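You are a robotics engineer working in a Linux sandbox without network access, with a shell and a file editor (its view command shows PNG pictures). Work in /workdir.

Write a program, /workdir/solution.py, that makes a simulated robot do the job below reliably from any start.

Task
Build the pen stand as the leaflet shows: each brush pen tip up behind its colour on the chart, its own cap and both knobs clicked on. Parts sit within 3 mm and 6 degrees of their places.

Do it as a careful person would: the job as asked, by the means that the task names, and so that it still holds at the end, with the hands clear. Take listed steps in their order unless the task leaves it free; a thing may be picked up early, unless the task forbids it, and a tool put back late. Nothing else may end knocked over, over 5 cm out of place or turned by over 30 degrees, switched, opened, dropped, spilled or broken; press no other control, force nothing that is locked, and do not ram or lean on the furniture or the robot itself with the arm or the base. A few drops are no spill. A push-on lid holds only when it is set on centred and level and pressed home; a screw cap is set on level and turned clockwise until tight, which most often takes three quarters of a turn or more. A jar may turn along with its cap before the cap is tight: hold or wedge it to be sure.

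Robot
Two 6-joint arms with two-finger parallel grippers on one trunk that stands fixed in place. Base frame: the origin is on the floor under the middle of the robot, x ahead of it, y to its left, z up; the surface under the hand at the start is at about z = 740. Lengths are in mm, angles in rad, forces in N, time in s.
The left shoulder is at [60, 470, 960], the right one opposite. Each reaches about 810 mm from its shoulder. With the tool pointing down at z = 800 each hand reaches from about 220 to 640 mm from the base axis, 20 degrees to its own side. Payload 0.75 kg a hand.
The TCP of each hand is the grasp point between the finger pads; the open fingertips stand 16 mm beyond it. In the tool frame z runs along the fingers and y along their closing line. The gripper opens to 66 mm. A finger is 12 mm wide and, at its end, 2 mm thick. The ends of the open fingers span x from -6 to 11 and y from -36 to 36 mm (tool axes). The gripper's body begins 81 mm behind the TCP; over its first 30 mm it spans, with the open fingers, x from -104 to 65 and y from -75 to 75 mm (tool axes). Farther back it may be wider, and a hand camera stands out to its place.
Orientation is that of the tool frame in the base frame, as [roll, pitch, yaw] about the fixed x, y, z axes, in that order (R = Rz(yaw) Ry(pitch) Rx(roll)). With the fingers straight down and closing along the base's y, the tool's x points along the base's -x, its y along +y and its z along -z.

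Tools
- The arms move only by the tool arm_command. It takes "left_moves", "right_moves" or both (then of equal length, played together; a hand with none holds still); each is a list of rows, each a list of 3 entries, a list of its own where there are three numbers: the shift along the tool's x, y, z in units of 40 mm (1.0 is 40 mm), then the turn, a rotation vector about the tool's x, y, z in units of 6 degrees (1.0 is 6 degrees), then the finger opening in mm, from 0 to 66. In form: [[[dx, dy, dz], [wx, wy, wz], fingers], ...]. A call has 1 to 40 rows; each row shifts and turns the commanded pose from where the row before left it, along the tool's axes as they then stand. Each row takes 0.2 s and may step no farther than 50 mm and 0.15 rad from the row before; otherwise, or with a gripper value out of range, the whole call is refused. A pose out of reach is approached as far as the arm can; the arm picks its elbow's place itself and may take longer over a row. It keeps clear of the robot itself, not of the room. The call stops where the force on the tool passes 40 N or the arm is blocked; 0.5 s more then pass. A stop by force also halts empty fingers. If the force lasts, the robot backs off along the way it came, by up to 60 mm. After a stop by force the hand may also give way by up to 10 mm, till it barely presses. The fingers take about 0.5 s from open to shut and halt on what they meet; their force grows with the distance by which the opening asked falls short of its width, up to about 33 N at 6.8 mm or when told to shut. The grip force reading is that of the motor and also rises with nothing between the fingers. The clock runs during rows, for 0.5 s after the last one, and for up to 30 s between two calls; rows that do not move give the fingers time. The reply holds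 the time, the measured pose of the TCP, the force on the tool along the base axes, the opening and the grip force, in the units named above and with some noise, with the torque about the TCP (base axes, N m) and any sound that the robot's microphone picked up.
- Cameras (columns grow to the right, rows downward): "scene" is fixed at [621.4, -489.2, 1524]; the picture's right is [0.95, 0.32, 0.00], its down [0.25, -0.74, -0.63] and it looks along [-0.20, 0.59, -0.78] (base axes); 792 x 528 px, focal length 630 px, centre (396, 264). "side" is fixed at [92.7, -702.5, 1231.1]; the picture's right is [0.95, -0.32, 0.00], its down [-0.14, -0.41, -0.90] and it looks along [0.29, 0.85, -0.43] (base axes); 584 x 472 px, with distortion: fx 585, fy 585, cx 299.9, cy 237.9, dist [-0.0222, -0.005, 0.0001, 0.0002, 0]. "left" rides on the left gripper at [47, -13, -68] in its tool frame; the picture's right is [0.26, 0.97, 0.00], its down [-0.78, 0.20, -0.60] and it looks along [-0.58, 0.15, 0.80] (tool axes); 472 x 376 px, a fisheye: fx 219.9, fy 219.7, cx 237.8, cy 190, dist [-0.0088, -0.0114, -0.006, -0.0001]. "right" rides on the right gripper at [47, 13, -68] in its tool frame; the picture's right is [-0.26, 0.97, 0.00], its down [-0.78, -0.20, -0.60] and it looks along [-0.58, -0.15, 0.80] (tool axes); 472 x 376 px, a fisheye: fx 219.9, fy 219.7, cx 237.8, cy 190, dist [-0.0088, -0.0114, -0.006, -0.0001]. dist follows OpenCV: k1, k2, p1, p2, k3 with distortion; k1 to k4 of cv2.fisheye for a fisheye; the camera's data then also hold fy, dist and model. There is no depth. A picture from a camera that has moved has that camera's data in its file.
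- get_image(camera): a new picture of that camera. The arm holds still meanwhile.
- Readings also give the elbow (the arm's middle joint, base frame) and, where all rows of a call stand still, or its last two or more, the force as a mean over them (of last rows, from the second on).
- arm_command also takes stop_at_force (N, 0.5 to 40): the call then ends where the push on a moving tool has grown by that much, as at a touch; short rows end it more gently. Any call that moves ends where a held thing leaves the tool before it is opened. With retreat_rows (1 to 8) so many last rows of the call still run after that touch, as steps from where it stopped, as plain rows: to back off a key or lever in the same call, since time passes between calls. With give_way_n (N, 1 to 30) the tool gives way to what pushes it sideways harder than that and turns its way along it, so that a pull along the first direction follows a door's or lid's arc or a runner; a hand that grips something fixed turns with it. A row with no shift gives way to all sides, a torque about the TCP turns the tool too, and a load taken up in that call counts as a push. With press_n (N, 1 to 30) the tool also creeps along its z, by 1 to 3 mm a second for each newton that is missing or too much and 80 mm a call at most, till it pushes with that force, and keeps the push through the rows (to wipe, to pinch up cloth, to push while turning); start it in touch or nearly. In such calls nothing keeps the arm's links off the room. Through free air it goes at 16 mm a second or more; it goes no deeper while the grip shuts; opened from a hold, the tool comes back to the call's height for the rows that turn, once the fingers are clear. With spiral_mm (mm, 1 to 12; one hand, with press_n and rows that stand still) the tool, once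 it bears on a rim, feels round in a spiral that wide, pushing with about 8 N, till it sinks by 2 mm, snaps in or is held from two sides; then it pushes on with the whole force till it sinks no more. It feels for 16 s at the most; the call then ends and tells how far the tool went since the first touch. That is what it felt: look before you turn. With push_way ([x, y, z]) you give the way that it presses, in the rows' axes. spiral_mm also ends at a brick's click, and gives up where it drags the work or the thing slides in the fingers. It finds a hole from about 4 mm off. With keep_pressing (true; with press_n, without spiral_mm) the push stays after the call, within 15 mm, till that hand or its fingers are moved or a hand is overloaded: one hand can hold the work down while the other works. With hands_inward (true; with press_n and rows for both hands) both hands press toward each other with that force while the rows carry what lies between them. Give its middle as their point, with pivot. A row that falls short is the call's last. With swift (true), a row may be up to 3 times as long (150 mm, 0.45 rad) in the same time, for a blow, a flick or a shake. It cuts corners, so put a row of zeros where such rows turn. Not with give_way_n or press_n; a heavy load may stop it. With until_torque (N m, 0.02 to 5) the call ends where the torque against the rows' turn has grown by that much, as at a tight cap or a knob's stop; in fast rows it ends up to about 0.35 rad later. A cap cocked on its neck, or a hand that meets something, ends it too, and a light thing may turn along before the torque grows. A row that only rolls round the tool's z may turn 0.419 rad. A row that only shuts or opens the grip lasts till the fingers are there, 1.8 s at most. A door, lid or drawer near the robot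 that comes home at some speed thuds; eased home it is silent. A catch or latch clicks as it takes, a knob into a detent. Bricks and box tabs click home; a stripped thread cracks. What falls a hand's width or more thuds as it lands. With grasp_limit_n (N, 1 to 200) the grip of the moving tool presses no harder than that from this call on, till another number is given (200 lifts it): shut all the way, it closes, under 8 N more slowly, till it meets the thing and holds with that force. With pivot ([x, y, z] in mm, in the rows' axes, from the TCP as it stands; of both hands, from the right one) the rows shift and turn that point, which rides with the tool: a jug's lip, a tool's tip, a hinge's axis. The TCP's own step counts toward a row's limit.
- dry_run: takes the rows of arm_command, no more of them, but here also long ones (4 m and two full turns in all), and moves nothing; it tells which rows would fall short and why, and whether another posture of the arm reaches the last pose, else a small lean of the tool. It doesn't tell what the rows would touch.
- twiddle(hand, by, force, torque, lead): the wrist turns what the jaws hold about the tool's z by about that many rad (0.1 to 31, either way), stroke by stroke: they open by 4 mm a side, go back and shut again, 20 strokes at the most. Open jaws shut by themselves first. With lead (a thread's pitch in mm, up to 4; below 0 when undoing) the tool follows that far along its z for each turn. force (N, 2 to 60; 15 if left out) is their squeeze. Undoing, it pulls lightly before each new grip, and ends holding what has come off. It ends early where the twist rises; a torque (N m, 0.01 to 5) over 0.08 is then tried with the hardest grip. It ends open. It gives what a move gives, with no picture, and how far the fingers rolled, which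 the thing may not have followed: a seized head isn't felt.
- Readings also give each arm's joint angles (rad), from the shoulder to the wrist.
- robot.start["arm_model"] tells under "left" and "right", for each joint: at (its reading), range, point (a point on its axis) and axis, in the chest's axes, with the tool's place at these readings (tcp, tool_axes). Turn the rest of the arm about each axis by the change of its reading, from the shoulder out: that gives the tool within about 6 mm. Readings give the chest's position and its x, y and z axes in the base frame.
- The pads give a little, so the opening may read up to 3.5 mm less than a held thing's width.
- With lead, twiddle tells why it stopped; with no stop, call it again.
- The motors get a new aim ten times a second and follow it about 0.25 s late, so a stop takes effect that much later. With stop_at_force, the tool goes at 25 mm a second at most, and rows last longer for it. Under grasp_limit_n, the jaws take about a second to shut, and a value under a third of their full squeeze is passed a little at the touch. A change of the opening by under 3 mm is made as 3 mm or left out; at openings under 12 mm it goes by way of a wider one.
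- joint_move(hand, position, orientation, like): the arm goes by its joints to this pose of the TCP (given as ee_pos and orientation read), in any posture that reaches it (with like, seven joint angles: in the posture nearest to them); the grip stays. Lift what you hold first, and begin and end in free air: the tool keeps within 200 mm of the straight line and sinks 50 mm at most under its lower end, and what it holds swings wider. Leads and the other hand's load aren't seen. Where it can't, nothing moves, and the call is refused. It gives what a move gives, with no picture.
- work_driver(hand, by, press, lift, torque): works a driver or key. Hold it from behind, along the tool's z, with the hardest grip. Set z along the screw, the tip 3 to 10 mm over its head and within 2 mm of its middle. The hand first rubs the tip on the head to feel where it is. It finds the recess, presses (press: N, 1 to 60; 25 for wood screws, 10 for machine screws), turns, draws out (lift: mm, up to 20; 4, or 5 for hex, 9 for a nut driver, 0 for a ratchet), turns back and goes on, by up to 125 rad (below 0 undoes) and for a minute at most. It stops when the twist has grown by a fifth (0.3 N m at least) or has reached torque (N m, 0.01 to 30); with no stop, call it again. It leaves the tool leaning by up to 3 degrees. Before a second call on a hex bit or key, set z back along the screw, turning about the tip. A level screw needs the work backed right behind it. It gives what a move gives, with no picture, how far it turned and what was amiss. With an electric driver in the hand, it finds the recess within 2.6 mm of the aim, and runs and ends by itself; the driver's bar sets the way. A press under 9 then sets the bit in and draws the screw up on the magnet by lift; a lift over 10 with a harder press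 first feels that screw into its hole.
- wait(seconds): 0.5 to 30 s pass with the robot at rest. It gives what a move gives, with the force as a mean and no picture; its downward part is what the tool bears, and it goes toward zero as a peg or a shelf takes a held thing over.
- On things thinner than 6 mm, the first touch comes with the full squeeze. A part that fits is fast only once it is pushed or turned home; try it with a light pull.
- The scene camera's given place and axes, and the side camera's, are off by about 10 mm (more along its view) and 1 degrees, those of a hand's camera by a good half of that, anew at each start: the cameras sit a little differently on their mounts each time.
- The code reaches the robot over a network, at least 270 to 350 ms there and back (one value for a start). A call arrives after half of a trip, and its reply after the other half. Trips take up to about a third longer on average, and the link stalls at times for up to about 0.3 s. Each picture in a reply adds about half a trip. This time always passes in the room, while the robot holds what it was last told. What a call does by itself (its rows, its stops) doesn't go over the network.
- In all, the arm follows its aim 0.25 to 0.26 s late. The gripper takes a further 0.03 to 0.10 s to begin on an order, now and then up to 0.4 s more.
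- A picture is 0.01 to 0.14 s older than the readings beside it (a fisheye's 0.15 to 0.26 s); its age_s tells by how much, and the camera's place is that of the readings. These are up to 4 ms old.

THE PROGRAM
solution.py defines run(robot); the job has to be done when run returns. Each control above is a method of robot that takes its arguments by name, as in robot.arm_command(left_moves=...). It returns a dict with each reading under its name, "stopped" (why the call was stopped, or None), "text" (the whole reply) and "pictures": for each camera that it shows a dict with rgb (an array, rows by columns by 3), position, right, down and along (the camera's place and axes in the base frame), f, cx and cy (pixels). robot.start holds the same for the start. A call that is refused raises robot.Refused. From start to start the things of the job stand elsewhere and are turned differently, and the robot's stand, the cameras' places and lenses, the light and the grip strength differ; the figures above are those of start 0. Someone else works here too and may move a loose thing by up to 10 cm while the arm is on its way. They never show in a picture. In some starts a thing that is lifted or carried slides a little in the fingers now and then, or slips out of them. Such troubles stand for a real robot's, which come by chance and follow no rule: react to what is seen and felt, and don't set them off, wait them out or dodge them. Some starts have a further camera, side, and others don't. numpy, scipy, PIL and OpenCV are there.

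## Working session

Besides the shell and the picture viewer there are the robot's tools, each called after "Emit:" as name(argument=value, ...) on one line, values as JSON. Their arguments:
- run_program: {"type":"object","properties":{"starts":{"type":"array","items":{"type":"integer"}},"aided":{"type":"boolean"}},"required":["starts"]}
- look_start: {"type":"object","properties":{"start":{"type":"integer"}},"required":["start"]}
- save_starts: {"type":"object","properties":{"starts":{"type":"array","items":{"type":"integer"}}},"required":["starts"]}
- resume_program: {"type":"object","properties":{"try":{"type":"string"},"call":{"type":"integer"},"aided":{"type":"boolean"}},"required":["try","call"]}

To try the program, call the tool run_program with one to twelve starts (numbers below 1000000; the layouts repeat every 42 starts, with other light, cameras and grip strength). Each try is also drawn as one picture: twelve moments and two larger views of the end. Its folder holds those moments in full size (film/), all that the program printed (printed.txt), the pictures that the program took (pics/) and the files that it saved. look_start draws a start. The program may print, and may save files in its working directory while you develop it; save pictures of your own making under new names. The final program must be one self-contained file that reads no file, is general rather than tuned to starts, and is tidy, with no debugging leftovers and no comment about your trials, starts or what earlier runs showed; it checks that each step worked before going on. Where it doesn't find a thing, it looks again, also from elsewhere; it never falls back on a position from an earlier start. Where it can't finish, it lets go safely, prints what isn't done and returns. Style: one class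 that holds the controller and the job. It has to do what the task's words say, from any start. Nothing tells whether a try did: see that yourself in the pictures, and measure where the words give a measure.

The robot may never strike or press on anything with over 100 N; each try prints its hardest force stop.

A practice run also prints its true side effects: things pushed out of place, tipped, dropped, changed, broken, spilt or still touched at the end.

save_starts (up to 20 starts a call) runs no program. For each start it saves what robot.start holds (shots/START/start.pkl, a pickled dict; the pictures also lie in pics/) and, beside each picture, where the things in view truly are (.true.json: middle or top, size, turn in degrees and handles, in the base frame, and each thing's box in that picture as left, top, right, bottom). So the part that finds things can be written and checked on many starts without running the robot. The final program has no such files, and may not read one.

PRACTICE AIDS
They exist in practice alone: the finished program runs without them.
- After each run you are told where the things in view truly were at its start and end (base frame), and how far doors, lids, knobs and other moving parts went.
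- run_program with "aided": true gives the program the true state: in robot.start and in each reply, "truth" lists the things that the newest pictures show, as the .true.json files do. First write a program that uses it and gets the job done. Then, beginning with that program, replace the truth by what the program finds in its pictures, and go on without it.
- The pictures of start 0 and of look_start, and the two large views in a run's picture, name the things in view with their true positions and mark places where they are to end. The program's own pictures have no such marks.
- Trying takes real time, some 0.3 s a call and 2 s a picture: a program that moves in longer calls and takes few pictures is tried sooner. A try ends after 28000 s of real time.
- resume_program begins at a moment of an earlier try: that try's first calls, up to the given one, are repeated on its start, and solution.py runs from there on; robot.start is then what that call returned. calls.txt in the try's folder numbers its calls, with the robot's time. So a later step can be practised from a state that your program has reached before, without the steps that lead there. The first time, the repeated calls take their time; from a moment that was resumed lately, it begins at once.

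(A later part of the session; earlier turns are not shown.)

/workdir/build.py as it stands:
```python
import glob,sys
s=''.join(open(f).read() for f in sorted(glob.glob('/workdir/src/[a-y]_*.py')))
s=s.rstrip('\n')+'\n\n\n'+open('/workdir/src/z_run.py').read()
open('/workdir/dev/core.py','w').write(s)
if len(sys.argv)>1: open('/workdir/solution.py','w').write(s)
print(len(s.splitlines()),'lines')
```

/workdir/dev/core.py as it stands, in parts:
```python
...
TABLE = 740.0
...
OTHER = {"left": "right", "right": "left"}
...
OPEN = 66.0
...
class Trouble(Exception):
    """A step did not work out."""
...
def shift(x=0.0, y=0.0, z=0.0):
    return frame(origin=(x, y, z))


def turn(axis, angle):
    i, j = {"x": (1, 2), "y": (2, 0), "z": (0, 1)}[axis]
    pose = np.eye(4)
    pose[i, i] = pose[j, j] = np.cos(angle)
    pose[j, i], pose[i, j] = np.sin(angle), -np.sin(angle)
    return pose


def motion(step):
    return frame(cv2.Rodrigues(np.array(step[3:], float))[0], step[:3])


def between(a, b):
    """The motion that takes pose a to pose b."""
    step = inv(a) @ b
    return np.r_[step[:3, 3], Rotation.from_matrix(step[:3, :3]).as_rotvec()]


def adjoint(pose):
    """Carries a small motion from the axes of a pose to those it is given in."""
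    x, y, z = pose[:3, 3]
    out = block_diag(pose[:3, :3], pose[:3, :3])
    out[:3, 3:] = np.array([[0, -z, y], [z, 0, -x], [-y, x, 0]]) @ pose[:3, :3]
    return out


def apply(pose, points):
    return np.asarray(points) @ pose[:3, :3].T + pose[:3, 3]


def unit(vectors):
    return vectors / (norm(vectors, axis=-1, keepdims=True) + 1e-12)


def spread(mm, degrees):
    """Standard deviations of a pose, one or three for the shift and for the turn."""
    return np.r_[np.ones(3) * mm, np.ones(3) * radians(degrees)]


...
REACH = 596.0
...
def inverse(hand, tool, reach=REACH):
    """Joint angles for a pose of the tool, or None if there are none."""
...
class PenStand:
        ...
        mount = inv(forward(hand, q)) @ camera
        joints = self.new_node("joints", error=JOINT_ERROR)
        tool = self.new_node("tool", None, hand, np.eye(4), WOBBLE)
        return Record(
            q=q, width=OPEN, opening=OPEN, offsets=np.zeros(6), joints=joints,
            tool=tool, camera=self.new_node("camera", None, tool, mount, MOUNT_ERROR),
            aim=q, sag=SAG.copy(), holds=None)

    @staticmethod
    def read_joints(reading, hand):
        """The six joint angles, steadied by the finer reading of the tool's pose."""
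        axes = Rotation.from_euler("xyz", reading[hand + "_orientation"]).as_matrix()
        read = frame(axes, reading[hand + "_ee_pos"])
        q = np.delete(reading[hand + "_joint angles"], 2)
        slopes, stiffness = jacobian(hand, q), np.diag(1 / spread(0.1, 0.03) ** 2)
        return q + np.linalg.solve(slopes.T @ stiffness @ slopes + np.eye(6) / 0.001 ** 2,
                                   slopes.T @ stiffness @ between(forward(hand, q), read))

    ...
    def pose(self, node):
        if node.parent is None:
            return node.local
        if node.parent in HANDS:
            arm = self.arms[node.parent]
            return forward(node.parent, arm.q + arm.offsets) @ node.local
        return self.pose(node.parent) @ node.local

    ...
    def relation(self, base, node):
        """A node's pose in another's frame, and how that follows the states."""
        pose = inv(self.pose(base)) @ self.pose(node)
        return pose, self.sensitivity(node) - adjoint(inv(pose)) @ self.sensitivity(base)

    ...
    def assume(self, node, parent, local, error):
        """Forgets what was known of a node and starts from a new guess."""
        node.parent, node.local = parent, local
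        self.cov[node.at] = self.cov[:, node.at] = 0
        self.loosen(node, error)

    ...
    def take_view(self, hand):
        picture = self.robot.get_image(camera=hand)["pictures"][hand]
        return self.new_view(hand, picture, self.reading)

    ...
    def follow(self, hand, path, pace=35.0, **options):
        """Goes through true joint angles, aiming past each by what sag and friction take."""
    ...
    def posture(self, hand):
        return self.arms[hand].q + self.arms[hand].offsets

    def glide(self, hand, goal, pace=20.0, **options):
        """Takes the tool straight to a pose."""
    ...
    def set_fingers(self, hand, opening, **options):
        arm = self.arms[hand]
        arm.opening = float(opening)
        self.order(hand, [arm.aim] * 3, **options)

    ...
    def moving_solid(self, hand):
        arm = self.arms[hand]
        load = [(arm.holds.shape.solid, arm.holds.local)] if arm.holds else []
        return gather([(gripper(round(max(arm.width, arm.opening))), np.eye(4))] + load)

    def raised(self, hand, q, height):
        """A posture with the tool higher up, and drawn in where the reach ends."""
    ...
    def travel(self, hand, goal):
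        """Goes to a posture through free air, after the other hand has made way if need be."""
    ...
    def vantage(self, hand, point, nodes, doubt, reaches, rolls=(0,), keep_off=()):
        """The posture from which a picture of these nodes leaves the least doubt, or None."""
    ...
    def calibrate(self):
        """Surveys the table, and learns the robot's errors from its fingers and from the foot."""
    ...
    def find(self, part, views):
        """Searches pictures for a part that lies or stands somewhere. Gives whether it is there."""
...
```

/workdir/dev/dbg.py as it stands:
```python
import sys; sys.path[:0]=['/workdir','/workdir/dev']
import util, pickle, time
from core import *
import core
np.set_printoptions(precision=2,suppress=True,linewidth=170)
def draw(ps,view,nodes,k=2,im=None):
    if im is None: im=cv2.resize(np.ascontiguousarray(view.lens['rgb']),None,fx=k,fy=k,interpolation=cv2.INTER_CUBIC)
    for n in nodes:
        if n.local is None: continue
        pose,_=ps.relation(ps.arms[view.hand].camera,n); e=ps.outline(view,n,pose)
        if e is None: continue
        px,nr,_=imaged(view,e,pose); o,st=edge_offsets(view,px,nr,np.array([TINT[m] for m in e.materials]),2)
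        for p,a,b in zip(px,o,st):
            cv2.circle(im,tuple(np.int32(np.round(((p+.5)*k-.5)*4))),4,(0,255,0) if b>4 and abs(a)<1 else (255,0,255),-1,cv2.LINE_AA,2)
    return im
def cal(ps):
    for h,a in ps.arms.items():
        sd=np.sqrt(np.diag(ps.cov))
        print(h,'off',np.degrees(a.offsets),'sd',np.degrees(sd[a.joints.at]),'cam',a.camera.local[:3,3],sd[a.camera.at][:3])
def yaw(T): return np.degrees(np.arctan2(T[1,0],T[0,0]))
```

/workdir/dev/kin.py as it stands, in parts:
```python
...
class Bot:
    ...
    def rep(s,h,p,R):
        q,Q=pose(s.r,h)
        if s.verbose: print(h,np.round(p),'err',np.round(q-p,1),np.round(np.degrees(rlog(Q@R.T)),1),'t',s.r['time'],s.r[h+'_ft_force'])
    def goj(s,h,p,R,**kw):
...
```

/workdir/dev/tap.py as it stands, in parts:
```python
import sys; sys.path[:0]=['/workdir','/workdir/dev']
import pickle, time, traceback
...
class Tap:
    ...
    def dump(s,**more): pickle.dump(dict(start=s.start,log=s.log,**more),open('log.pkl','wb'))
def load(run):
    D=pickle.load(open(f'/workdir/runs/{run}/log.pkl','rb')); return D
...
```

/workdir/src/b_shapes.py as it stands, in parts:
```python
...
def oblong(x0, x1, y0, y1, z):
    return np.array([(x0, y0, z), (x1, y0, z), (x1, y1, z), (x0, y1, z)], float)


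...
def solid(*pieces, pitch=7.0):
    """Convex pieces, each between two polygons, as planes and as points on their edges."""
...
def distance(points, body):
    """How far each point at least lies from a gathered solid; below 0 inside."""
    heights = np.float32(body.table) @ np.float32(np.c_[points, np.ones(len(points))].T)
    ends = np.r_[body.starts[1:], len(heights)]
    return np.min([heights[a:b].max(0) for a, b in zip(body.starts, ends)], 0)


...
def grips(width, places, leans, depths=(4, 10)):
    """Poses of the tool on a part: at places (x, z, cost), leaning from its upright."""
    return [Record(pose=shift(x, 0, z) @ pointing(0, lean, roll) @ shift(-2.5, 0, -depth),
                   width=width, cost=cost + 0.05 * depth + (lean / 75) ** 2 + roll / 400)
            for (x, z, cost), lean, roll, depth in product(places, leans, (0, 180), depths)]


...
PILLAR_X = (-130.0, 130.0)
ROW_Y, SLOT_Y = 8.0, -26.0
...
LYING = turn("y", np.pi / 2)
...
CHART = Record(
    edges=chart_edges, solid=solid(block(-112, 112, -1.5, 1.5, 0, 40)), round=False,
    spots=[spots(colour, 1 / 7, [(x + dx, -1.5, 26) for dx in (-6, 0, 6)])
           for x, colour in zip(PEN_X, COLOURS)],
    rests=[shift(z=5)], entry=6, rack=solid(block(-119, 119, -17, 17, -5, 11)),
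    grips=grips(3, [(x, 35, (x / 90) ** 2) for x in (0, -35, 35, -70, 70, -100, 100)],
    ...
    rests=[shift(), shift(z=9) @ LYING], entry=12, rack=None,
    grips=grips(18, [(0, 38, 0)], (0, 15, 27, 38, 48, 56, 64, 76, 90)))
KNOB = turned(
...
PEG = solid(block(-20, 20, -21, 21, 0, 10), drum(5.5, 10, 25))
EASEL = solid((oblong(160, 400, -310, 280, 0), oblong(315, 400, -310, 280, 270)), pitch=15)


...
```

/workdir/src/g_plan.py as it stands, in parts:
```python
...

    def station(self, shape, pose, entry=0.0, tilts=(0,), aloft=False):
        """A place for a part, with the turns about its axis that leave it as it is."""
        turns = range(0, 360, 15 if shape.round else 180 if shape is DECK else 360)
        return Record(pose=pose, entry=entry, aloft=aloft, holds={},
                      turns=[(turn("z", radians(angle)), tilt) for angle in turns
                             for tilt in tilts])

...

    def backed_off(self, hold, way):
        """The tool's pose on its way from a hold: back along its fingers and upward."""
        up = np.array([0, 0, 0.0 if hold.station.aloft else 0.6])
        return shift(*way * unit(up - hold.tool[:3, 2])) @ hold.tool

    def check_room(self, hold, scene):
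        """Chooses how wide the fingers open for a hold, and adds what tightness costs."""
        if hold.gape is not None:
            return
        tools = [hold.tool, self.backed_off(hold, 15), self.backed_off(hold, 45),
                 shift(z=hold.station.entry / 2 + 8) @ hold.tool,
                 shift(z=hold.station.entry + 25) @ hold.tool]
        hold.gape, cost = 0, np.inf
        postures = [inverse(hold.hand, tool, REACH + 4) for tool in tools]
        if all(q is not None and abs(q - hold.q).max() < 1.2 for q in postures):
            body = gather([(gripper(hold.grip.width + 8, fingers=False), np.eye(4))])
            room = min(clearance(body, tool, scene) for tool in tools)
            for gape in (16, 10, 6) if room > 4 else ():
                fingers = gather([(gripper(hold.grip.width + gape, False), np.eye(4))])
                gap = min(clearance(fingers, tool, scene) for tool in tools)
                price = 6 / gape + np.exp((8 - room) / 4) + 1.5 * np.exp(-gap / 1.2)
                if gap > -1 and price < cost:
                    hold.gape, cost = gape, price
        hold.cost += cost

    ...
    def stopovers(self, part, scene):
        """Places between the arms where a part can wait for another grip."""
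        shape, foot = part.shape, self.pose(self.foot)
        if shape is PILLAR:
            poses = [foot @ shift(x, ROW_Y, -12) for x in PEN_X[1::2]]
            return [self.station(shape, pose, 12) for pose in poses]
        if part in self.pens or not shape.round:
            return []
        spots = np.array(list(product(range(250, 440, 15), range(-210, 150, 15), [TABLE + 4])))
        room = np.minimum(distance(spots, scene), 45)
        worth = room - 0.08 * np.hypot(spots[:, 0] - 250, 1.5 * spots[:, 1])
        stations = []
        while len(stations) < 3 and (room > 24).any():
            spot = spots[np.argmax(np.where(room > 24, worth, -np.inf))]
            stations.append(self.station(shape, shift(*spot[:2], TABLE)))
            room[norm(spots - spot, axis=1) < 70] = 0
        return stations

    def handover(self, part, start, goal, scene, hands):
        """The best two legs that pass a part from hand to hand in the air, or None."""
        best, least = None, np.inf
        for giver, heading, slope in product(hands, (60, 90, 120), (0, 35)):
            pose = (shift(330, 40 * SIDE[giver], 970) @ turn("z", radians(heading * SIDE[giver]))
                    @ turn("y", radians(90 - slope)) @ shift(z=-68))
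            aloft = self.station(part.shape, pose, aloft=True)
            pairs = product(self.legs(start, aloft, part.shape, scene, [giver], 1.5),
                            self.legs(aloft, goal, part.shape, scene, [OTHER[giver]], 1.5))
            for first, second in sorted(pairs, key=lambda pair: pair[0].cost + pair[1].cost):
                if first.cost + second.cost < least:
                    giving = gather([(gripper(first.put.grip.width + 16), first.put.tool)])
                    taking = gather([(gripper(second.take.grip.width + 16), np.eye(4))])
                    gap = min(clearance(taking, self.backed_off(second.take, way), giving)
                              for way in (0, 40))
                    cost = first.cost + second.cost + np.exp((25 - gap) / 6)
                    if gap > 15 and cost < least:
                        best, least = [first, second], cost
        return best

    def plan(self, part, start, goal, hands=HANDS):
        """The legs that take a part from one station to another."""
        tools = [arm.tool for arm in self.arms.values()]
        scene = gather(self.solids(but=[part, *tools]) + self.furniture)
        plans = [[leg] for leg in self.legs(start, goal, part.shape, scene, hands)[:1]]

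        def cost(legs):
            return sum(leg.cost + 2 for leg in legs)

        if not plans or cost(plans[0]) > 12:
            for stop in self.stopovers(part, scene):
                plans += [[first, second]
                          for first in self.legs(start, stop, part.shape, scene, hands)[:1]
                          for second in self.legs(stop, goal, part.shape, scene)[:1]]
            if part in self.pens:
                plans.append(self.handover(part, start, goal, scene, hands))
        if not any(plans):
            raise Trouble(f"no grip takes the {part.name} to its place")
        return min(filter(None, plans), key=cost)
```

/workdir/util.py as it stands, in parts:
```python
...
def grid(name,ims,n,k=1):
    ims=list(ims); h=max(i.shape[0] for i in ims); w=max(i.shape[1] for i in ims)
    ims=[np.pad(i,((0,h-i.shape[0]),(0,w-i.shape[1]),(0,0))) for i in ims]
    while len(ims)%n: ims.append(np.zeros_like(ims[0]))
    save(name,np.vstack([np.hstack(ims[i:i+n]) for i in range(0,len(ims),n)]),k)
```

```bash
cd /workdir; python3 - <<'E'
p='src/g_plan.py'; s=open(p).read()
a=s.index('    def handover('); b=s.index('    def plan(')
open('dev/handover.txt','w').write(s[a:b])
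s=s[:a]+s[b:]
s=s.replace('''            if part in self.pens:
                plans.append(self.handover(part, start, goal, scene, hands))
        if not any(plans):''','''        if not plans:''').replace("return min(filter(None, plans), key=cost)","return min(plans, key=cost)")
s=s.replace(", tilts=(0,), aloft=False):",", tilts=(0,)):").replace("entry=entry, aloft=aloft, holds={},","entry=entry, holds={},")
s=s.replace('''        up = np.array([0, 0, 0.0 if hold.station.aloft else 0.6])
        return shift(*way * unit(up - hold.tool[:3, 2])) @ hold.tool
''','''        return shift(*way * unit((0, 0, 0.6) - tool[:3, 2])) @ tool
''').replace('''    def backed_off(self, hold, way):''','''    @staticmethod
    def backed_off(tool, way):''').replace("self.backed_off(hold, 15), self.backed_off(hold, 45)","self.backed_off(hold.tool, 15), self.backed_off(hold.tool, 55)")
a=s.index('        if part in self.pens or not shape.round:'); b=s.index('    def plan(')
s=s[:a]+'''        if shape is CHART:
            return []
        spots = np.array(list(product(range(250, 470, 15), range(-210, 150, 15), [TABLE + 4])))
        rests = [turn("z", yaw) @ shift(-68, 0, 7) @ LYING for yaw in radians((-45, 0, 45))]
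        stations = []
        for rest in rests if part in self.pens else [np.eye(4)]:
            axis = apply(rest, shape.solid.cloud)[::9] * (1, 1, 0)
            room = np.min([np.minimum(distance(spots + at, scene), 35) for at in axis], 0)
            worth = room - 0.08 * np.hypot(spots[:, 0] - 250, 1.5 * spots[:, 1])
            for _ in range(2 if part in self.pens else 3):
                if (room > 15).any():
                    spot = spots[np.argmax(np.where(room > 15, worth, -np.inf))]
                    stations.append(self.station(shape, shift(*spot[:2], TABLE) @ rest))
                    room[norm(spots - spot, axis=1) < 70] = 0
        return stations

'''+s[b:]
open(p,'w').write(s)
p='src/b_shapes.py'; s=open(p).read()
s=s.replace('''    grips=grips(18, [(0, 38, 0)], (0, 15, 27, 38, 48, 56, 64, 76, 90)))''','''    grips=grips(18, [(0, 36, 0), (0, 45, 0.4)], (0, 15, 27, 38, 48, 56, 64, 76, 90))
    + grips(8, [(0, 62, 2)], (38, 48, 56, 64, 72)))''')
s=s.replace('''EASEL = solid((oblong(160, 400, -310, 280, 0), oblong(315, 400, -310, 280, 270)), pitch=15)
''','')
open(p,'w').write(s)
E
cat > src/h_work.py <<'E'
    # ------------------------------------------------------------ taking and putting

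    def look(self, hand, *nodes):
        """Takes a picture and learns from these nodes. Gives which of them it shows."""
        view = self.take_view(hand)
        shares = [self.match(view, node) for node in nodes]
        return [share and share >= 0.55 for share in shares]

    def reachable(self, hand, tool):
        q = inverse(hand, tool, REACH + 7)
        if q is None:
            raise Trouble(f"the {hand} arm does not reach there")
        return q

    def steer(self, hand, node, goal, tolerance, tries=3):
        """Brings the tool, or what it holds, to a pose within a tolerance. Gives if it did."""
        for _ in range(tries):
            if (abs(between(self.pose(node), goal)) < tolerance).all():
                break
            grip = inv(self.pose(node)) @ self.pose(self.arms[hand].tool)
            stopped = self.glide(hand, goal @ grip, 10)
            if stopped:
                raise Trouble(f"the {hand} hand was stopped: {stopped}")
        return (abs(between(self.pose(node), goal)) < tolerance).all()

    def rise(self, hand, least):
        """Lifts a hand by at least so much, and till it and its load are above the racks."""
        tool = self.pose(self.arms[hand].tool)
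        lowest = apply(tool, self.moving_solid(hand).cloud)[:, 2].min()
        self.glide(hand, shift(z=least) @ tool, 12)
        if lowest + least < TABLE + 50:
            self.follow(hand, [self.raised(hand, self.posture(hand), TABLE + 60 - lowest - least)])

    def take(self, part, hold):
        hand, arm, width = hold.hand, self.arms[hold.hand], hold.grip.width

        def tool(way):
            return self.backed_off(self.pose(part) @ hold.spin @ hold.bent, way)

        arm.opening = min(width + 36, OPEN)
        self.travel(hand, self.reachable(hand, tool(55)))
        if not self.look(hand, part)[0]:
            raise Trouble(f"the {part.name} is not where it was")
        arm.opening = width + hold.gape
        self.glide(hand, tool(20), 12)
        if self.look(hand, part)[0] is False:
            raise Trouble(f"the {part.name} is not where it was")
        self.steer(hand, arm.tool, tool(0), spread(1.2, 1.5))
        self.set_fingers(hand, 0)
        self.note('closed', arm.width)
        if not width - 5 < arm.width < width + 3:
            raise Trouble(f"the fingers missed the {part.name}")
        self.grasped(hand, part, hold)
        self.rise(hand, 16)
        self.note('in hand', self.look(hand, part), arm.width, between(inv(hold.grip.pose), part.local))

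    def grasped(self, hand, part, hold):
        """Notes that a part now rides between the fingers, which have squared and centred it."""
        arm = self.arms[hand]
        held = inv(self.pose(arm.tool)) @ self.pose(part) @ hold.spin
        off = between(inv(hold.grip.pose), held) * (1, 0, 1, 0, 1, 0)
        contact = apply(hold.grip.pose, (0, 0, 6))
        self.assume(part, arm.tool, inv(hold.grip.pose) @ motion(off), np.zeros(6))
        carry = adjoint(shift(*contact))
        error = spread((1.2, 0.4, 1.2), (0.8, 2, 0 if part.shape.round else 0.8))
        self.cov[part.at, part.at] = carry @ np.diag(error ** 2) @ carry.T
        arm.holds = part

    def doubt(self, part):
        """How unsure it is, in mm, where a held part's entering end is over the foot."""
        _, rows = self.relation(self.foot, part)
        cov = rows @ self.cov @ rows.T
        lever = 0 if part.shape.round else 120
        return np.sqrt(np.diag(cov) @ np.square([1, 1, 0.5, 30, 30 + lever / 2, lever]))

    def landmarks(self):
        return [node for node in (self.foot, self.deck) if self.foot in (node, node.parent)]

    def watch(self, hand, part, hold):
        """Brings the other hand's camera to where it sees a part go in. Gives if it could."""
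        other, arm = OTHER[hand], self.arms[hand]
        self.arms[other].opening = OPEN
        point = apply(hold.station.pose, (0, 0, hold.station.entry + 10))
        low = [(self.moving_solid(hand), hold.tool)]
        q = self.vantage(other, point, [part, *self.landmarks()], lambda: 3 * self.doubt(part),
                         (150, 200, 270, 350), keep_off=low)
        if q is not None:
            self.travel(other, q)
        return q is not None

E
cat > dev/exp.py <<'E'
import sys; sys.path[:0]=['/workdir/dev']
from tap import *
class Dev(PenStand):
    def note(s,*a):
        print(f'[{s.robot.n+s.base}]',*[np.round(x,2) if isinstance(x,(float,np.ndarray)) else x for x in a],flush=True)
    base=0; verbose=False
    def match(s,view,node,*a,**k):
        r=super().match(view,node,*a,**k)
        if s.verbose: s.shown.append((node,r))
        return r
    def look(s,hand,*nodes):
        s.shown=[]; s.verbose=True; tv=s.take_view; got=[]
        s.take_view=lambda h:(got.append(tv(h)),got[0])[1]
        r=super().look(hand,*nodes); del s.take_view; s.verbose=False
        im=draw(s,got[0],nodes); cv2.putText(im,f'{s.robot.n+s.base} {hand} '+' '.join(f'{n.name} {x or 0:.2f}' for n,x in s.shown),(5,25),0,.8,(0,255,255),2)
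        cv2.imwrite(f'look_{s.robot.n+s.base:04d}.jpg',im[...,::-1]); return r
    def force(s,h): return np.array(s.reading.get(h+'_mean force') or s.reading[h+'_ft_force'])
def err(ps,node,goal):
    T=ps.pose(node); e=between(goal,T); return np.r_[T[:3,3]-goal[:3,3],np.degrees(goal[:3,:3]@e[3:])]
def easel(ps):
    x,y=ps.foot.local[:2,3]; low=y-310
    for p in ps.pillars:
        if p.local is not None and p.local[0,3]>x+140 and p.local[1,3]<y-150: low=max(low,p.local[1,3]+30)
    return solid((oblong(x+160,x+400,low,y+280,TABLE),oblong(x+315,x+400,low,y+280,TABLE+270)),pitch=15),np.eye(4)
def survey_all(ps):
    views=ps.calibrate(); miss=[]
    for p in [ps.deck,ps.chart,*ps.pens,*ps.pillars,*ps.knobs,*ps.caps]:
        if not ps.find(p,views): miss.append(p.name)
    F=[easel(ps)]
    for p in ps.parts[1:]:
        if p.local is None: continue
        if p.shape.rack and p.local[2,3]>TABLE+2.5: F.append((p.shape.rack,p.local))
        if p in ps.caps and p.local[2,2]>.9: F.append((PEG,shift(*p.local[:2,3],TABLE)))
    ps.furniture=F; ps.note('missing',miss)
    ps.pillars.sort(key=lambda p:p.local is None)
E
cat > solution.py <<'E'
import sys; sys.path[:0]=['/workdir/dev']
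from exp import *
def put(ps,part,hold,local):
    h=hold.hand; arm=ps.arms[h]; E=hold.station.entry
    def goal(z): return shift(z=z)@ps.pose(ps.foot)@local@hold.spin
    ps.travel(h,ps.reachable(h,goal(E+25)@inv(part.local)))
    ps.note('hover',ps.look(h,part,ps.foot),err(ps,part,goal(E+25)),'doubt',ps.doubt(part))
    ps.glide(h,goal(E+8)@inv(part.local),10)
    ps.note('own',ps.look(h,part,ps.foot),err(ps,part,goal(E+8)),'doubt',ps.doubt(part))
    if ps.watch(h,part,hold):
        ps.note('other',ps.look(OTHER[h],ps.foot,part),err(ps,part,goal(E+8)),'doubt',ps.doubt(part))
    for k in range(5):
        z=E+5-k*.7; ps.glide(h,goal(z)@inv(part.local),5); e=err(ps,part,goal(z))
        ps.look(OTHER[h],ps.foot,part); ps.note('step',e,err(ps,part,goal(z)),ps.force(h))
        if k>1 and norm(err(ps,part,goal(z))[:2])<.5: break
    for z in (E-3,E-7,0,-2):
        st=ps.glide(h,goal(z)@inv(part.local),5,stop_at_force=8); e=err(ps,part,goal(z))
        ps.look(OTHER[h],ps.foot,part); ps.note('down',z,st,e,err(ps,part,goal(z)),ps.force(h))
        if st: break
    ps.set_fingers(h,hold.grip.width+hold.gape); arm.holds=None
    ps.assume(part,ps.foot,local,spread((.5,.5,3),(1,1,0)))
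    ps.glide(h,ps.backed_off(ps.pose(arm.tool),55),12)
    ps.note('done',ps.look(OTHER[h],ps.foot,part),part.local[:3,3])
def run(robot):
    tap=Tap(robot); ps=Dev(tap)
    try:
        survey_all(ps); f=ps.foot.local
        xs=sorted(PILLAR_X,key=lambda x:-apply(f,(x,0,0))[1])
        for p,x in zip(sorted(ps.pillars,key=lambda p:-p.local[1,3]),xs):
            for k in range(2):
                L=ps.plan(p,ps.station(p.shape,ps.pose(p),12),ps.station(p.shape,ps.pose(ps.foot)@shift(x,ROW_Y,-12),12)); leg=L[0]
                ps.note('plan',len(L),leg.take.hand,np.degrees(np.arccos(-leg.take.grip.pose[2,2])))
                ps.take(p,leg.take); put(ps,p,leg.put,inv(ps.pose(ps.foot))@leg.put.station.pose if 0 else inv(f)@leg.put.station.pose if 0 else shift(*(inv(ps.pose(ps.foot))@leg.put.station.pose)[:3,3]) if 0 else local(ps,leg,x,len(L)))
                if len(L)==1: break
    except Exception: traceback.print_exc(file=sys.stdout)
    tap.dump()
def local(ps,leg,x,n):
    if n==1: return shift(x,ROW_Y,-12)
    p=(inv(ps.pose(ps.foot))@leg.put.station.pose)[0,3]; return shift(32*round(p/32),ROW_Y,-12)
E
python3 build.py
```

```text
1384 lines
```

Emit:
run_program(starts=[0,14,27], aided=true)

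```text
start 0: the program ran to its end; ended at 113 s after 47 calls; force stops 0; side effects: none; picture: runs/010_start0/film.png
truly, at the start (base frame, mm): pen stand foot middle [468.0, 84.0, 752.0], turned -91.0 degrees; pillar middle [360.0, -270.0, 776.0], turned 94.0 degrees; pillar middle [529.0, -232.0, 776.0], turned -72.0 degrees; pen deck middle [371.0, -77.0, 756.0], turned -88.0 degrees; colour chart middle [559.0, 287.0, 765.0], turned -86.0 degrees; red brush pen middle [318.0, 236.0, 759.0], turned -78.0 degrees; orange brush pen middle [296.0, 342.0, 759.0], turned -78.0 degrees; yellow brush pen middle [332.0, 165.0, 759.0], turned -78.0 degrees; green brush pen middle [303.0, 307.0, 759.0], turned -78.0 degrees; blue brush pen middle [289.0, 377.0, 759.0], turned -78.0 degrees; purple brush pen middle [325.0, 200.0, 759.0], turned -78.0 degrees; pink brush pen middle [311.0, 271.0, 759.0], turned -78.0 degrees; pillar knob middle [530.0, -108.0, 765.0], turned -93.0 degrees; pillar knob middle [526.0, -168.0, 765.0], turned -93.0 degrees; red brush pen cap middle [272.0, -7.0, 768.0], turned -97.0 degrees; orange brush pen cap middle [272.0, -121.0, 758.0], turned 157.0 degrees
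truly, at the end (base frame, mm): pen stand foot middle [468.0, 84.0, 752.0], turned -91.0 degrees; pillar middle [360.0, -270.0, 776.0], turned 94.0 degrees; pillar middle [529.0, -232.0, 776.0], turned -72.0 degrees; pen deck middle [371.0, -77.0, 756.0], turned -88.0 degrees; colour chart middle [559.0, 287.0, 765.0], turned -86.0 degrees; red brush pen middle [318.0, 236.0, 759.0], turned -78.0 degrees; orange brush pen middle [296.0, 342.0, 759.0], turned -78.0 degrees; yellow brush pen middle [332.0, 165.0, 759.0], turned -78.0 degrees; green brush pen middle [303.0, 307.0, 759.0], turned -78.0 degrees; blue brush pen middle [289.0, 377.0, 759.0], turned -78.0 degrees; purple brush pen middle [325.0, 200.0, 759.0], turned -78.0 degrees; pink brush pen middle [311.0, 271.0, 759.0], turned -78.0 degrees; pillar knob middle [530.0, -108.0, 765.0], turned -93.0 degrees; pillar knob middle [526.0, -168.0, 765.0], turned -93.0 degrees; red brush pen cap middle [272.0, -7.0, 768.0], turned -97.0 degrees; orange brush pen cap middle [272.0, -121.0, 758.0], turned 157.0 degrees
[43] missing ['orange cap']
[43] plan 2 right 27.0
Traceback (most recent call last):
  File "solution.py", line 33, in run
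    ps.take(p,leg.take); put(ps,p,leg.put,inv(ps.pose(ps.foot))@leg.put.station.pose if 0 else inv(f)@leg.put.station.pose if 0 else shift(*(inv(ps.pose(ps.foot))@leg.put.station.pose)[:3,3]) if 0 else local(ps,leg,x,len(L)))
    ~~~~~~~^^^^^^^^^^^^
  File "/workdir/dev/core.py", line 1338, in take
    raise Trouble(f"the {part.name} is not where it was")
core.Trouble: the pillar is not where it was

start 14: the program ran to its end; ended at 185 s after 108 calls; force stops 0; side effects: none; picture: runs/010_start14/film.png
truly, at the start (base frame, mm): pen stand foot middle [460.0, 50.0, 752.0], turned -86.0 degrees; pillar middle [586.0, -296.0, 776.0], turned 69.0 degrees; pillar middle [620.0, -235.0, 776.0], turned 2.0 degrees; pen deck middle [354.0, -121.0, 756.0], turned -92.0 degrees; colour chart middle [587.0, 294.0, 765.0], turned -82.0 degrees; red brush pen middle [300.0, 176.0, 759.0], turned -95.0 degrees; orange brush pen middle [309.0, 284.0, 759.0], turned -95.0 degrees; yellow brush pen middle [293.0, 104.0, 759.0], turned -95.0 degrees; green brush pen middle [306.0, 248.0, 759.0], turned -95.0 degrees; blue brush pen middle [312.0, 319.0, 759.0], turned -95.0 degrees; purple brush pen middle [296.0, 139.0, 759.0], turned -95.0 degrees; pink brush pen middle [303.0, 211.0, 759.0], turned -95.0 degrees; pillar knob middle [454.0, -157.0, 765.0], turned -82.0 degrees; pillar knob middle [462.0, -217.0, 765.0], turned -82.0 degrees; red brush pen cap middle [258.0, -114.0, 768.0], turned -86.0 degrees; orange brush pen cap middle [282.0, -229.0, 758.0], turned 173.0 degrees
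truly, at the end (base frame, mm): pen stand foot middle [538.0, 53.0, 752.0], turned -87.0 degrees; pillar middle [417.0, -432.0, 749.0], turned -94.0 degrees; pillar middle [366.0, 61.0, 749.0], turned 122.0 degrees; pen deck middle [308.0, -114.0, 744.0], turned -91.0 degrees; colour chart middle [587.0, 294.0, 765.0], turned -82.0 degrees; red brush pen middle [300.0, 176.0, 759.0], turned -95.0 degrees; orange brush pen middle [309.0, 284.0, 759.0], turned -95.0 degrees; yellow brush pen middle [293.0, 104.0, 759.0], turned -95.0 degrees; green brush pen middle [306.0, 248.0, 759.0], turned -95.0 degrees; blue brush pen middle [312.0, 319.0, 759.0], turned -95.0 degrees; purple brush pen middle [296.0, 139.0, 759.0], turned -95.0 degrees; pink brush pen middle [303.0, 211.0, 759.0], turned -95.0 degrees; pillar knob middle [454.0, -157.0, 765.0], turned -82.0 degrees; pillar knob middle [462.0, -217.0, 765.0], turned -82.0 degrees; red brush pen cap middle [258.0, -114.0, 768.0], turned -86.0 degrees; orange brush pen cap middle [282.0, -229.0, 758.0], turned 173.0 degrees
[44] missing []
[44] plan 1 right 56.0
[50] closed 6.8
[53] in hand [np.True_] 6.8 [-0.54  0.13  0.28  0.01  0.01  0.  ]
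[55] hover [np.True_, np.True_] [-1.06 -0.   -0.23 -0.45 -0.33  0.19] doubt 0.67
[57] own [np.True_, np.True_] [-1.1  -1.86 -4.06 -0.5   0.2   0.33] doubt 0.47
[59] other [np.True_, np.True_] [-1.01 -2.79 -5.46 -0.64  0.24  0.13] doubt 0.41
[61] step [ 0.59  1.32  2.67  0.48  0.42 -0.39] [ 0.64  1.28  2.61  0.58  0.31 -0.39] [-4.7 -6.1  1.8]
[63] step [ 0.04 -1.92 -2.82 -0.69 -0.37  0.46] [ 0.11 -1.9  -2.88 -0.72 -0.38  0.46] [ 0.2 -0.9  1.9]
[65] step [ 0.28  1.7   3.38  0.54  0.29 -0.5 ] [ 0.38  1.58  3.26  0.51  0.24 -0.5 ] [-1.2 -0.8 -1.2]
[67] step [-1.28  0.42 -1.91 -0.17 -0.26  0.53] [-1.23  0.4  -1.99 -0.19 -0.27  0.53] [-2.1 -3.2  0.6]
[69] step [ 1.04  2.06  4.63  0.41 -0.18  0.08] [ 1.16  1.86  4.6   0.39 -0.23  0.08] [-2.5 -1.1 -1.6]
[71] down 9 None [-0.31 -0.35  0.46  0.04  0.02 -0.17] [-0.31 -0.51  0.55  0.02  0.02 -0.17] [1.  2.4 2.7]
[73] down 5 stopped in row 3 (right hand): the force on the tool changed by as much as was asked; the commanded pose now lies on the row's line, as far along as the tool got [-0.21 -0.55 -0.96 -0.18  0.   -0.08] [-0.07 -0.6  -1.07 -0.2  -0.06 -0.08] [ 3.   2.8 -0.7]
[76] done [np.True_, np.False_] [-130.    8.  -12.]
[76] plan 1 right 15.0
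[84] closed 16.6
[87] in hand [np.True_] 16.6 [-0.68  0.01 -1.42  0.01  0.02  0.  ]
[89] hover [np.True_, np.True_] [-0.2   0.37  3.19  0.13 -0.29 -0.21] doubt 0.45
[91] own [np.True_, np.True_] [-0.23 -0.89  1.16 -0.05 -0.19  0.01] doubt 0.39
[93] other [np.True_, np.True_] [-0.73 -1.48  0.48 -0.07 -0.23 -0.  ] doubt 0.31
[95] step [ 1.12  0.09  0.8  -0.16 -0.16  0.01] [ 0.92 -0.03  0.97 -0.15 -0.17  0.  ] [-3.7 -3.8  1.3]
[97] step [-0.52 -0.36 -0.86 -0.04 -0.03  0.06] [-0.62 -0.54 -0.68 -0.08  0.01  0.06] [-0.4  1.1  1.5]
[99] step [ 1.43  1.96  2.03  0.36 -0.18  0.21] [ 1.44  1.79  2.32  0.35 -0.18  0.21] [-3.5 -2.1  0.3]
[101] step [ 0.35 -1.81 -2.16 -0.14 -0.31 -0.33] [ 0.46 -1.93 -2.06 -0.16 -0.3  -0.33] [-0.3 -0.4  3.8]
[103] step [-0.01 -0.59  0.86 -0.4   0.17  0.05] [-0.1  -0.69  0.8  -0.43  0.21  0.05] [-4.9 -4.   0.7]
[105] down 9 stopped in row 4 (right hand): the force on the tool changed by as much as was asked; the commanded pose now lies on the row's line, as far along as the tool got [ 0.94  0.32  2.6  -0.02 -0.26  0.03] [ 0.78  0.2   2.6  -0.06 -0.2   0.03] [-1.5 -0.4  2.9]
[108] done [np.float64(0.0), np.False_] [130.   8. -12.]

start 27: the program ran to its end; ended at 197 s after 109 calls; force stops 0; side effects: none; picture: runs/010_start27/film.png
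truly, at the start (base frame, mm): pen stand foot middle [462.0, 62.0, 752.0], turned -89.0 degrees; pillar middle [557.0, 8.0, 776.0], turned 56.0 degrees; pillar middle [500.0, -156.0, 776.0], turned -175.0 degrees; pen deck middle [363.0, -146.0, 756.0], turned -95.0 degrees; colour chart middle [559.0, 221.0, 765.0], turned -93.0 degrees; red brush pen middle [305.0, 132.0, 759.0], turned -85.0 degrees; orange brush pen middle [296.0, 240.0, 759.0], turned -85.0 degrees; yellow brush pen middle [312.0, 59.0, 759.0], turned -85.0 degrees; green brush pen middle [299.0, 204.0, 759.0], turned -85.0 degrees; blue brush pen middle [293.0, 274.0, 759.0], turned -85.0 degrees; purple brush pen middle [309.0, 95.0, 759.0], turned -85.0 degrees; pink brush pen middle [302.0, 167.0, 759.0], turned -85.0 degrees; pillar knob middle [488.0, -225.0, 765.0], turned -85.0 degrees; pillar knob middle [494.0, -285.0, 765.0], turned -85.0 degrees; red brush pen cap middle [250.0, -84.0, 768.0], turned -83.0 degrees; orange brush pen cap middle [265.0, -203.0, 768.0], turned -83.0 degrees
truly, at the end (base frame, mm): pen stand foot middle [462.0, 62.0, 752.0], turned -89.0 degrees; pillar middle [479.0, 310.0, 749.0], turned -73.0 degrees; pillar middle [471.0, -78.0, 795.0], turned -169.0 degrees; pen deck middle [363.0, -146.0, 756.0], turned -95.0 degrees; colour chart middle [559.0, 221.0, 765.0], turned -93.0 degrees; red brush pen middle [305.0, 132.0, 759.0], turned -85.0 degrees; orange brush pen middle [296.0, 240.0, 759.0], turned -85.0 degrees; yellow brush pen middle [312.0, 59.0, 759.0], turned -85.0 degrees; green brush pen middle [299.0, 204.0, 759.0], turned -85.0 degrees; blue brush pen middle [293.0, 274.0, 759.0], turned -85.0 degrees; purple brush pen middle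 [309.0, 95.0, 759.0], turned -85.0 degrees; pink brush pen middle [302.0, 167.0, 759.0], turned -85.0 degrees; pillar knob middle [488.0, -225.0, 765.0], turned -85.0 degrees; pillar knob middle [494.0, -285.0, 765.0], turned -85.0 degrees; red brush pen cap middle [250.0, -84.0, 768.0], turned -83.0 degrees; orange brush pen cap middle [265.0, -203.0, 768.0], turned -83.0 degrees
[43] missing []
[43] plan 1 left 27.0
[51] closed 16.6
[54] in hand [np.True_] 16.6 [ 0.    0.24  6.4  -0.01  0.01 -0.  ]
[56] hover [np.True_, np.True_] [-2.07  0.22  4.6  -0.28 -0.18 -0.16] doubt 0.52
[58] own [False, np.True_] [-0.54 -1.02  3.4  -0.29 -0.11 -0.22] doubt 0.5
[60] other [np.True_, np.False_] [-0.28 -1.07  3.41 -0.32 -0.12 -0.13] doubt 0.5
[62] step [ 0.38 -1.49  2.9  -0.4  -0.16 -0.18] [ 0.38 -1.49  2.9  -0.4  -0.16 -0.18] [-2.6  0.7  2. ]
[64] step [-0.07  0.4   1.44  0.03 -0.03  0.17] [-0.07  0.4   1.44  0.03 -0.03  0.17] [-2.4  2.7  0.2]
[66] step [ 0.19 -0.7  -0.05 -0.19  0.03  0.12] [ 0.19 -0.7  -0.05 -0.19  0.03  0.12] [-1.9  0.9  1.3]
[68] step [-1.5   2.78 -1.61  0.43  0.1  -0.12] [-1.5   2.78 -1.61  0.43  0.1  -0.12] [ 2.3 -1.2  3.8]
[70] step [-0.74 -0.1   0.38 -0.04  0.21 -0.07] [-0.74 -0.1   0.38 -0.04  0.21 -0.07] [-3.6  2.8  1.3]
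[72] down 9 None [ 0.88 -0.69  3.11 -0.   -0.   -0.11] [ 0.88 -0.68  3.11 -0.   -0.   -0.11] [-6.2  2.2  6.7]
[74] down 5 stopped in row 4 (left hand): the force on the tool changed by as much as was asked; the commanded pose now lies on the row's line, as far along as the tool got [ 1.97 -0.02  6.15 -0.23 -0.63  0.05] [ 1.97 -0.02  6.15 -0.23 -0.63  0.05] [-0.5  1.5  0. ]
[77] done [np.True_, np.False_] [-130.    8.  -12.]
[77] plan 1 right 15.0
[85] closed 16.6
[88] in hand [np.False_] 16.3 [-4.67  0.   -1.4   0.    0.01  0.  ]
[90] hover [np.False_, np.True_] [ 1.22 -0.8   1.02 -0.24 -0.28 -0.2 ] doubt 2.25
[92] own [np.False_, np.True_] [ 0.86 -0.61 -0.83 -0.21 -0.3   0.2 ] doubt 2.24
[94] other [np.True_, np.True_] [ 0.2  -1.63 -3.33 -1.43  1.21  0.19] doubt 1.01
[96] step [-0.37 -0.34 -2.16  0.03  0.42 -0.48] [-0.35 -0.4  -1.68  0.15  0.54 -0.48] [ 4.8  4.5 -2.8]
[98] step [ 2.47 -2.49 -0.02 -0.4  -0.49  0.18] [ 2.77 -2.68  0.14 -0.38 -0.64  0.18] [ 6.1  6.5 -0.8]
[100] step [ 0.78  1.85  2.28  0.2   0.01 -0.04] [ 0.65  1.95  2.5   0.41  0.05 -0.04] [-2.2 -2.8  0.1]
[102] step [ 0.57 -1.11 -0.82 -0.03 -0.28 -0.11] [ 0.63 -1.31 -0.88 -0.16 -0.26 -0.11] [0.8 1.5 0.7]
[104] step [-0.62  1.52  2.29  0.13  0.19  0.24] [-0.8   1.65  2.6   0.37  0.21  0.24] [-4.7 -4.3  1. ]
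[106] down 9 stopped in row 4 (right hand): the force on the tool changed by as much as was asked; the commanded pose now lies on the row's line, as far along as the tool got [ 1.65  2.25  3.44  0.61 -0.43 -0.4 ] [ 1.65  2.16  3.73  0.55 -0.31 -0.4 ] [-0.4  0.1  0.7]
[109] done [np.True_, False] [130.   8. -12.]
```

```bash
cd /workdir; cat > dev/looks.py <<'E'
import sys,glob,cv2; sys.path.insert(0,'/workdir'); import util
run=sys.argv[1]; fs=sorted(glob.glob(f'/workdir/runs/{run}/look_*.jpg'))
if len(sys.argv)>2:
    want=[int(a) for a in sys.argv[2].split(',')]; fs=[min(fs,key=lambda f:abs(int(f[-8:-4])-w)) for w in want]
n=int(sys.argv[3]) if len(sys.argv)>3 else 3
ims=[cv2.imread(f)[...,::-1] for f in fs]; k=min(1,1700/(n*ims[0].shape[1]))
util.grid('a',[cv2.resize(i,None,fx=k,fy=k,interpolation=cv2.INTER_AREA) for i in ims],n)
E
python3 dev/looks.py 010_start14 47,53,57,59,73,76
```

```text
(no output)
```

View /workdir/runs/010_start14/film.png

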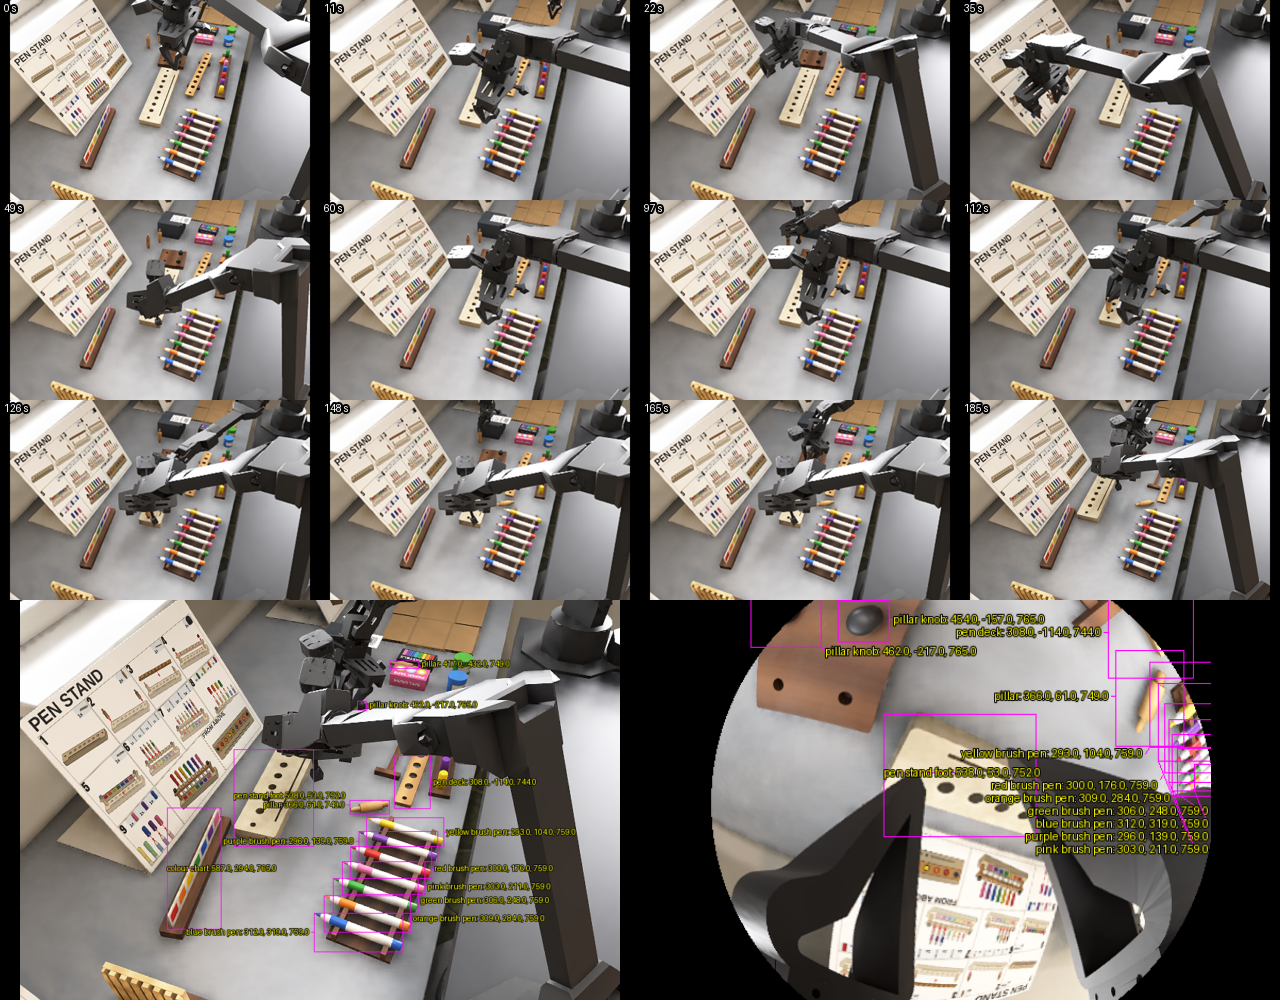

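View /workdir/v/a.png

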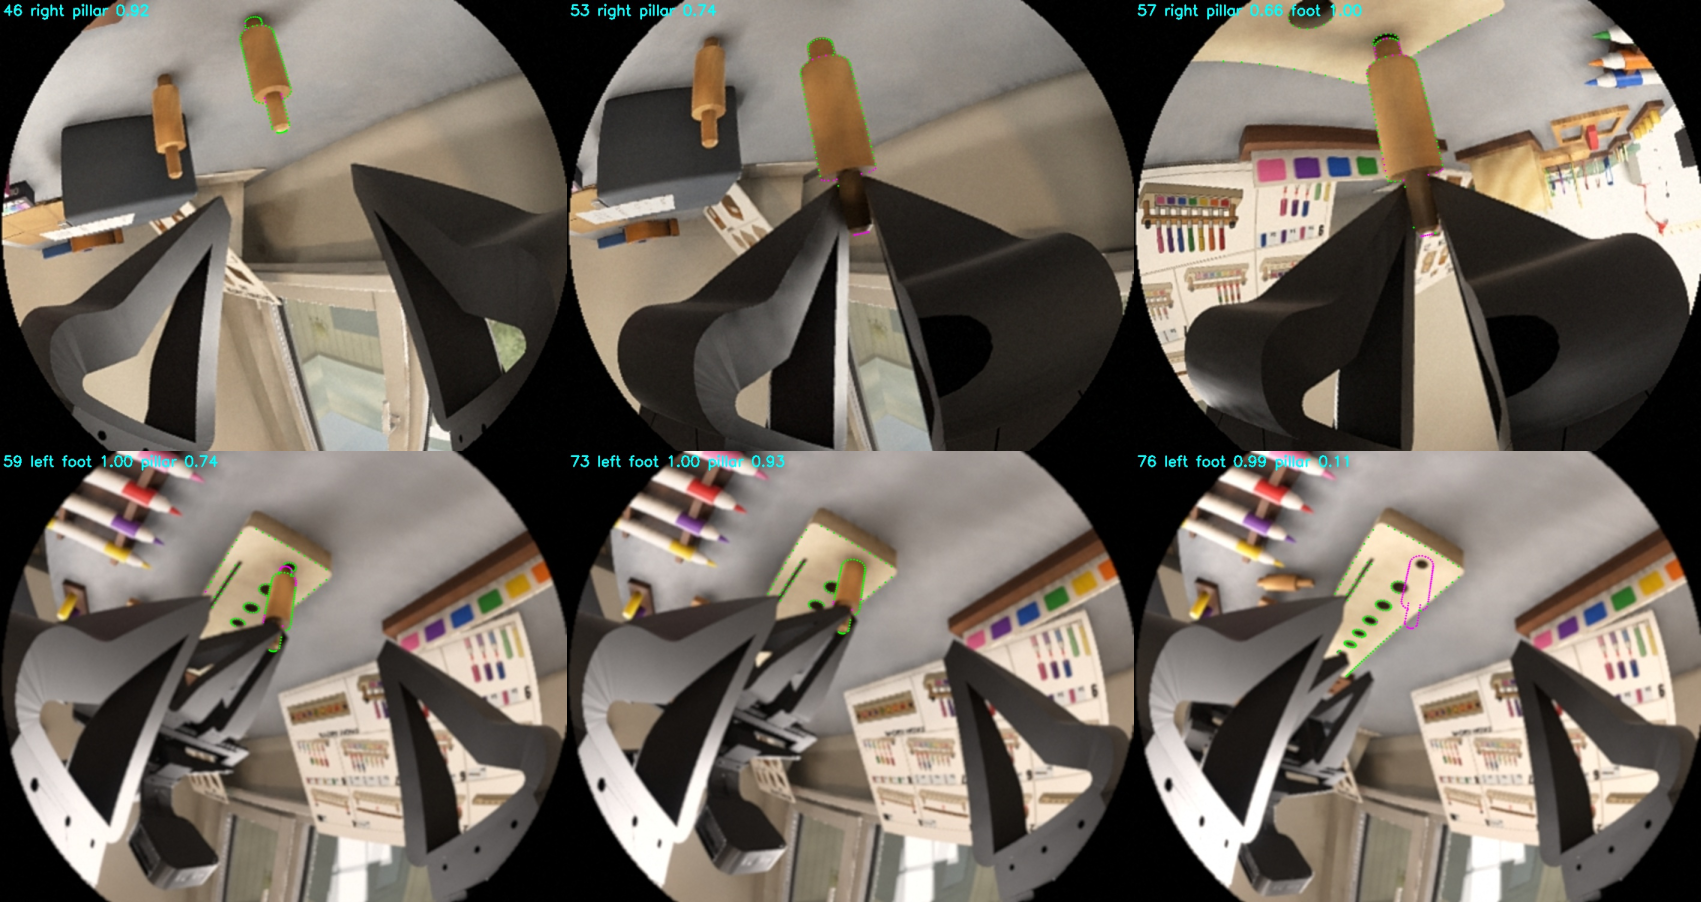

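```bash
cd /workdir; cat > dev/calls.py <<'E'
import sys; sys.path[:0]=['/workdir/dev']
from tap import *
D=load(sys.argv[1]); a,b=map(int,sys.argv[2].split('-')); base=D.get('base',0)
for i,(n,k,r) in enumerate(D['log'],1+base):
    if a<=i<=b and n!='get_image':
        for h in HANDS:
            if h+'_moves' in k or k.get('hand')==h or n=='wait':
                m=k.get(h+'_moves',[]); s=np.sum([x[0] for x in m],0)*40 if m else 0
                print(i,h[0],len(m),'sum',np.round(s,1),'open',m and m[-1][2],{x:y for x,y in k.items() if 'moves' not in x},'t',r['time'],'pos',r[h+'_ee_pos'],'F',r[h+'_ft_force'],'w',r[h+'_gripper_width'],r[h+'_grip_force'],(r['stopped'] or '')[:60])
                if len(sys.argv)>3: print('    ',[l for l in r['text'].splitlines() if not l.startswith(('left','right','chest','time'))])
E
python3 dev/calls.py 010_start14 69-77 1; python3 dev/calls.py 010_start14 103-108 1; python3 dev/looks.py 010_start14 103,105,108
```

```text
70 r 9 sum [34.5  4.4 13.1] open 0.0 {'stop_at_force': 8} t 134.8 pos [454.6, 174.7, 838.0] F [1.0, 2.4, 2.7] w 6.8 23.2 
     []
72 r 3 sum [-5.  -0.5  1.2] open 0.0 {'stop_at_force': 8} t 136.8 pos [454.7, 174.9, 832.5] F [3.0, 2.8, -0.7] w 6.8 22.7 stopped in row 3 (right hand): the force on the tool changed
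     ["stopped in row 3 (right hand): the force on the tool changed by as much as was asked; the commanded pose now lies on the row's line, as far along as the tool got"]
74 r 3 sum [0. 0. 0.] open 24.0 {} t 139.0 pos [453.4, 174.2, 829.7] F [3.4, 4.3, -0.8] w 23.6 0.0 
     []
75 r 7 sum [-22.9  -3.9 -54.6] open 24.0 {} t 141.2 pos [438.2, 142.8, 868.9] F [5.4, 7.1, -2.9] w 23.6 0.1 
     []
77 r 18 sum [ 208.  -411.9  -96.2] open 54 {} t 147.8 pos [577.7, -300.3, 837.9] F [-1.5, -1.0, 1.7] w 53.6 0.0 
     []
104 r 4 sum [6.5 1.1 9. ] open 0.0 {'stop_at_force': 8} t 179.8 pos [476.3, -74.2, 808.3] F [-1.5, -0.4, 2.9] w 16.6 23.0 stopped in row 4 (right hand): the force on the tool changed
     ["stopped in row 4 (right hand): the force on the tool changed by as much as was asked; the commanded pose now lies on the row's line, as far along as the tool got"]
106 r 3 sum [ 0. -0.  0.] open 34.0 {} t 181.9 pos [476.3, -75.6, 808.2] F [-2.6, -2.8, -0.3] w 33.6 0.0 
     ['heard: thud']
107 r 7 sum [ -5.6   1.6 -59.9] open 34.0 {} t 184.2 pos [466.9, -84.3, 856.9] F [4.3, 4.6, -2.0] w 33.6 0.0 
     []
```

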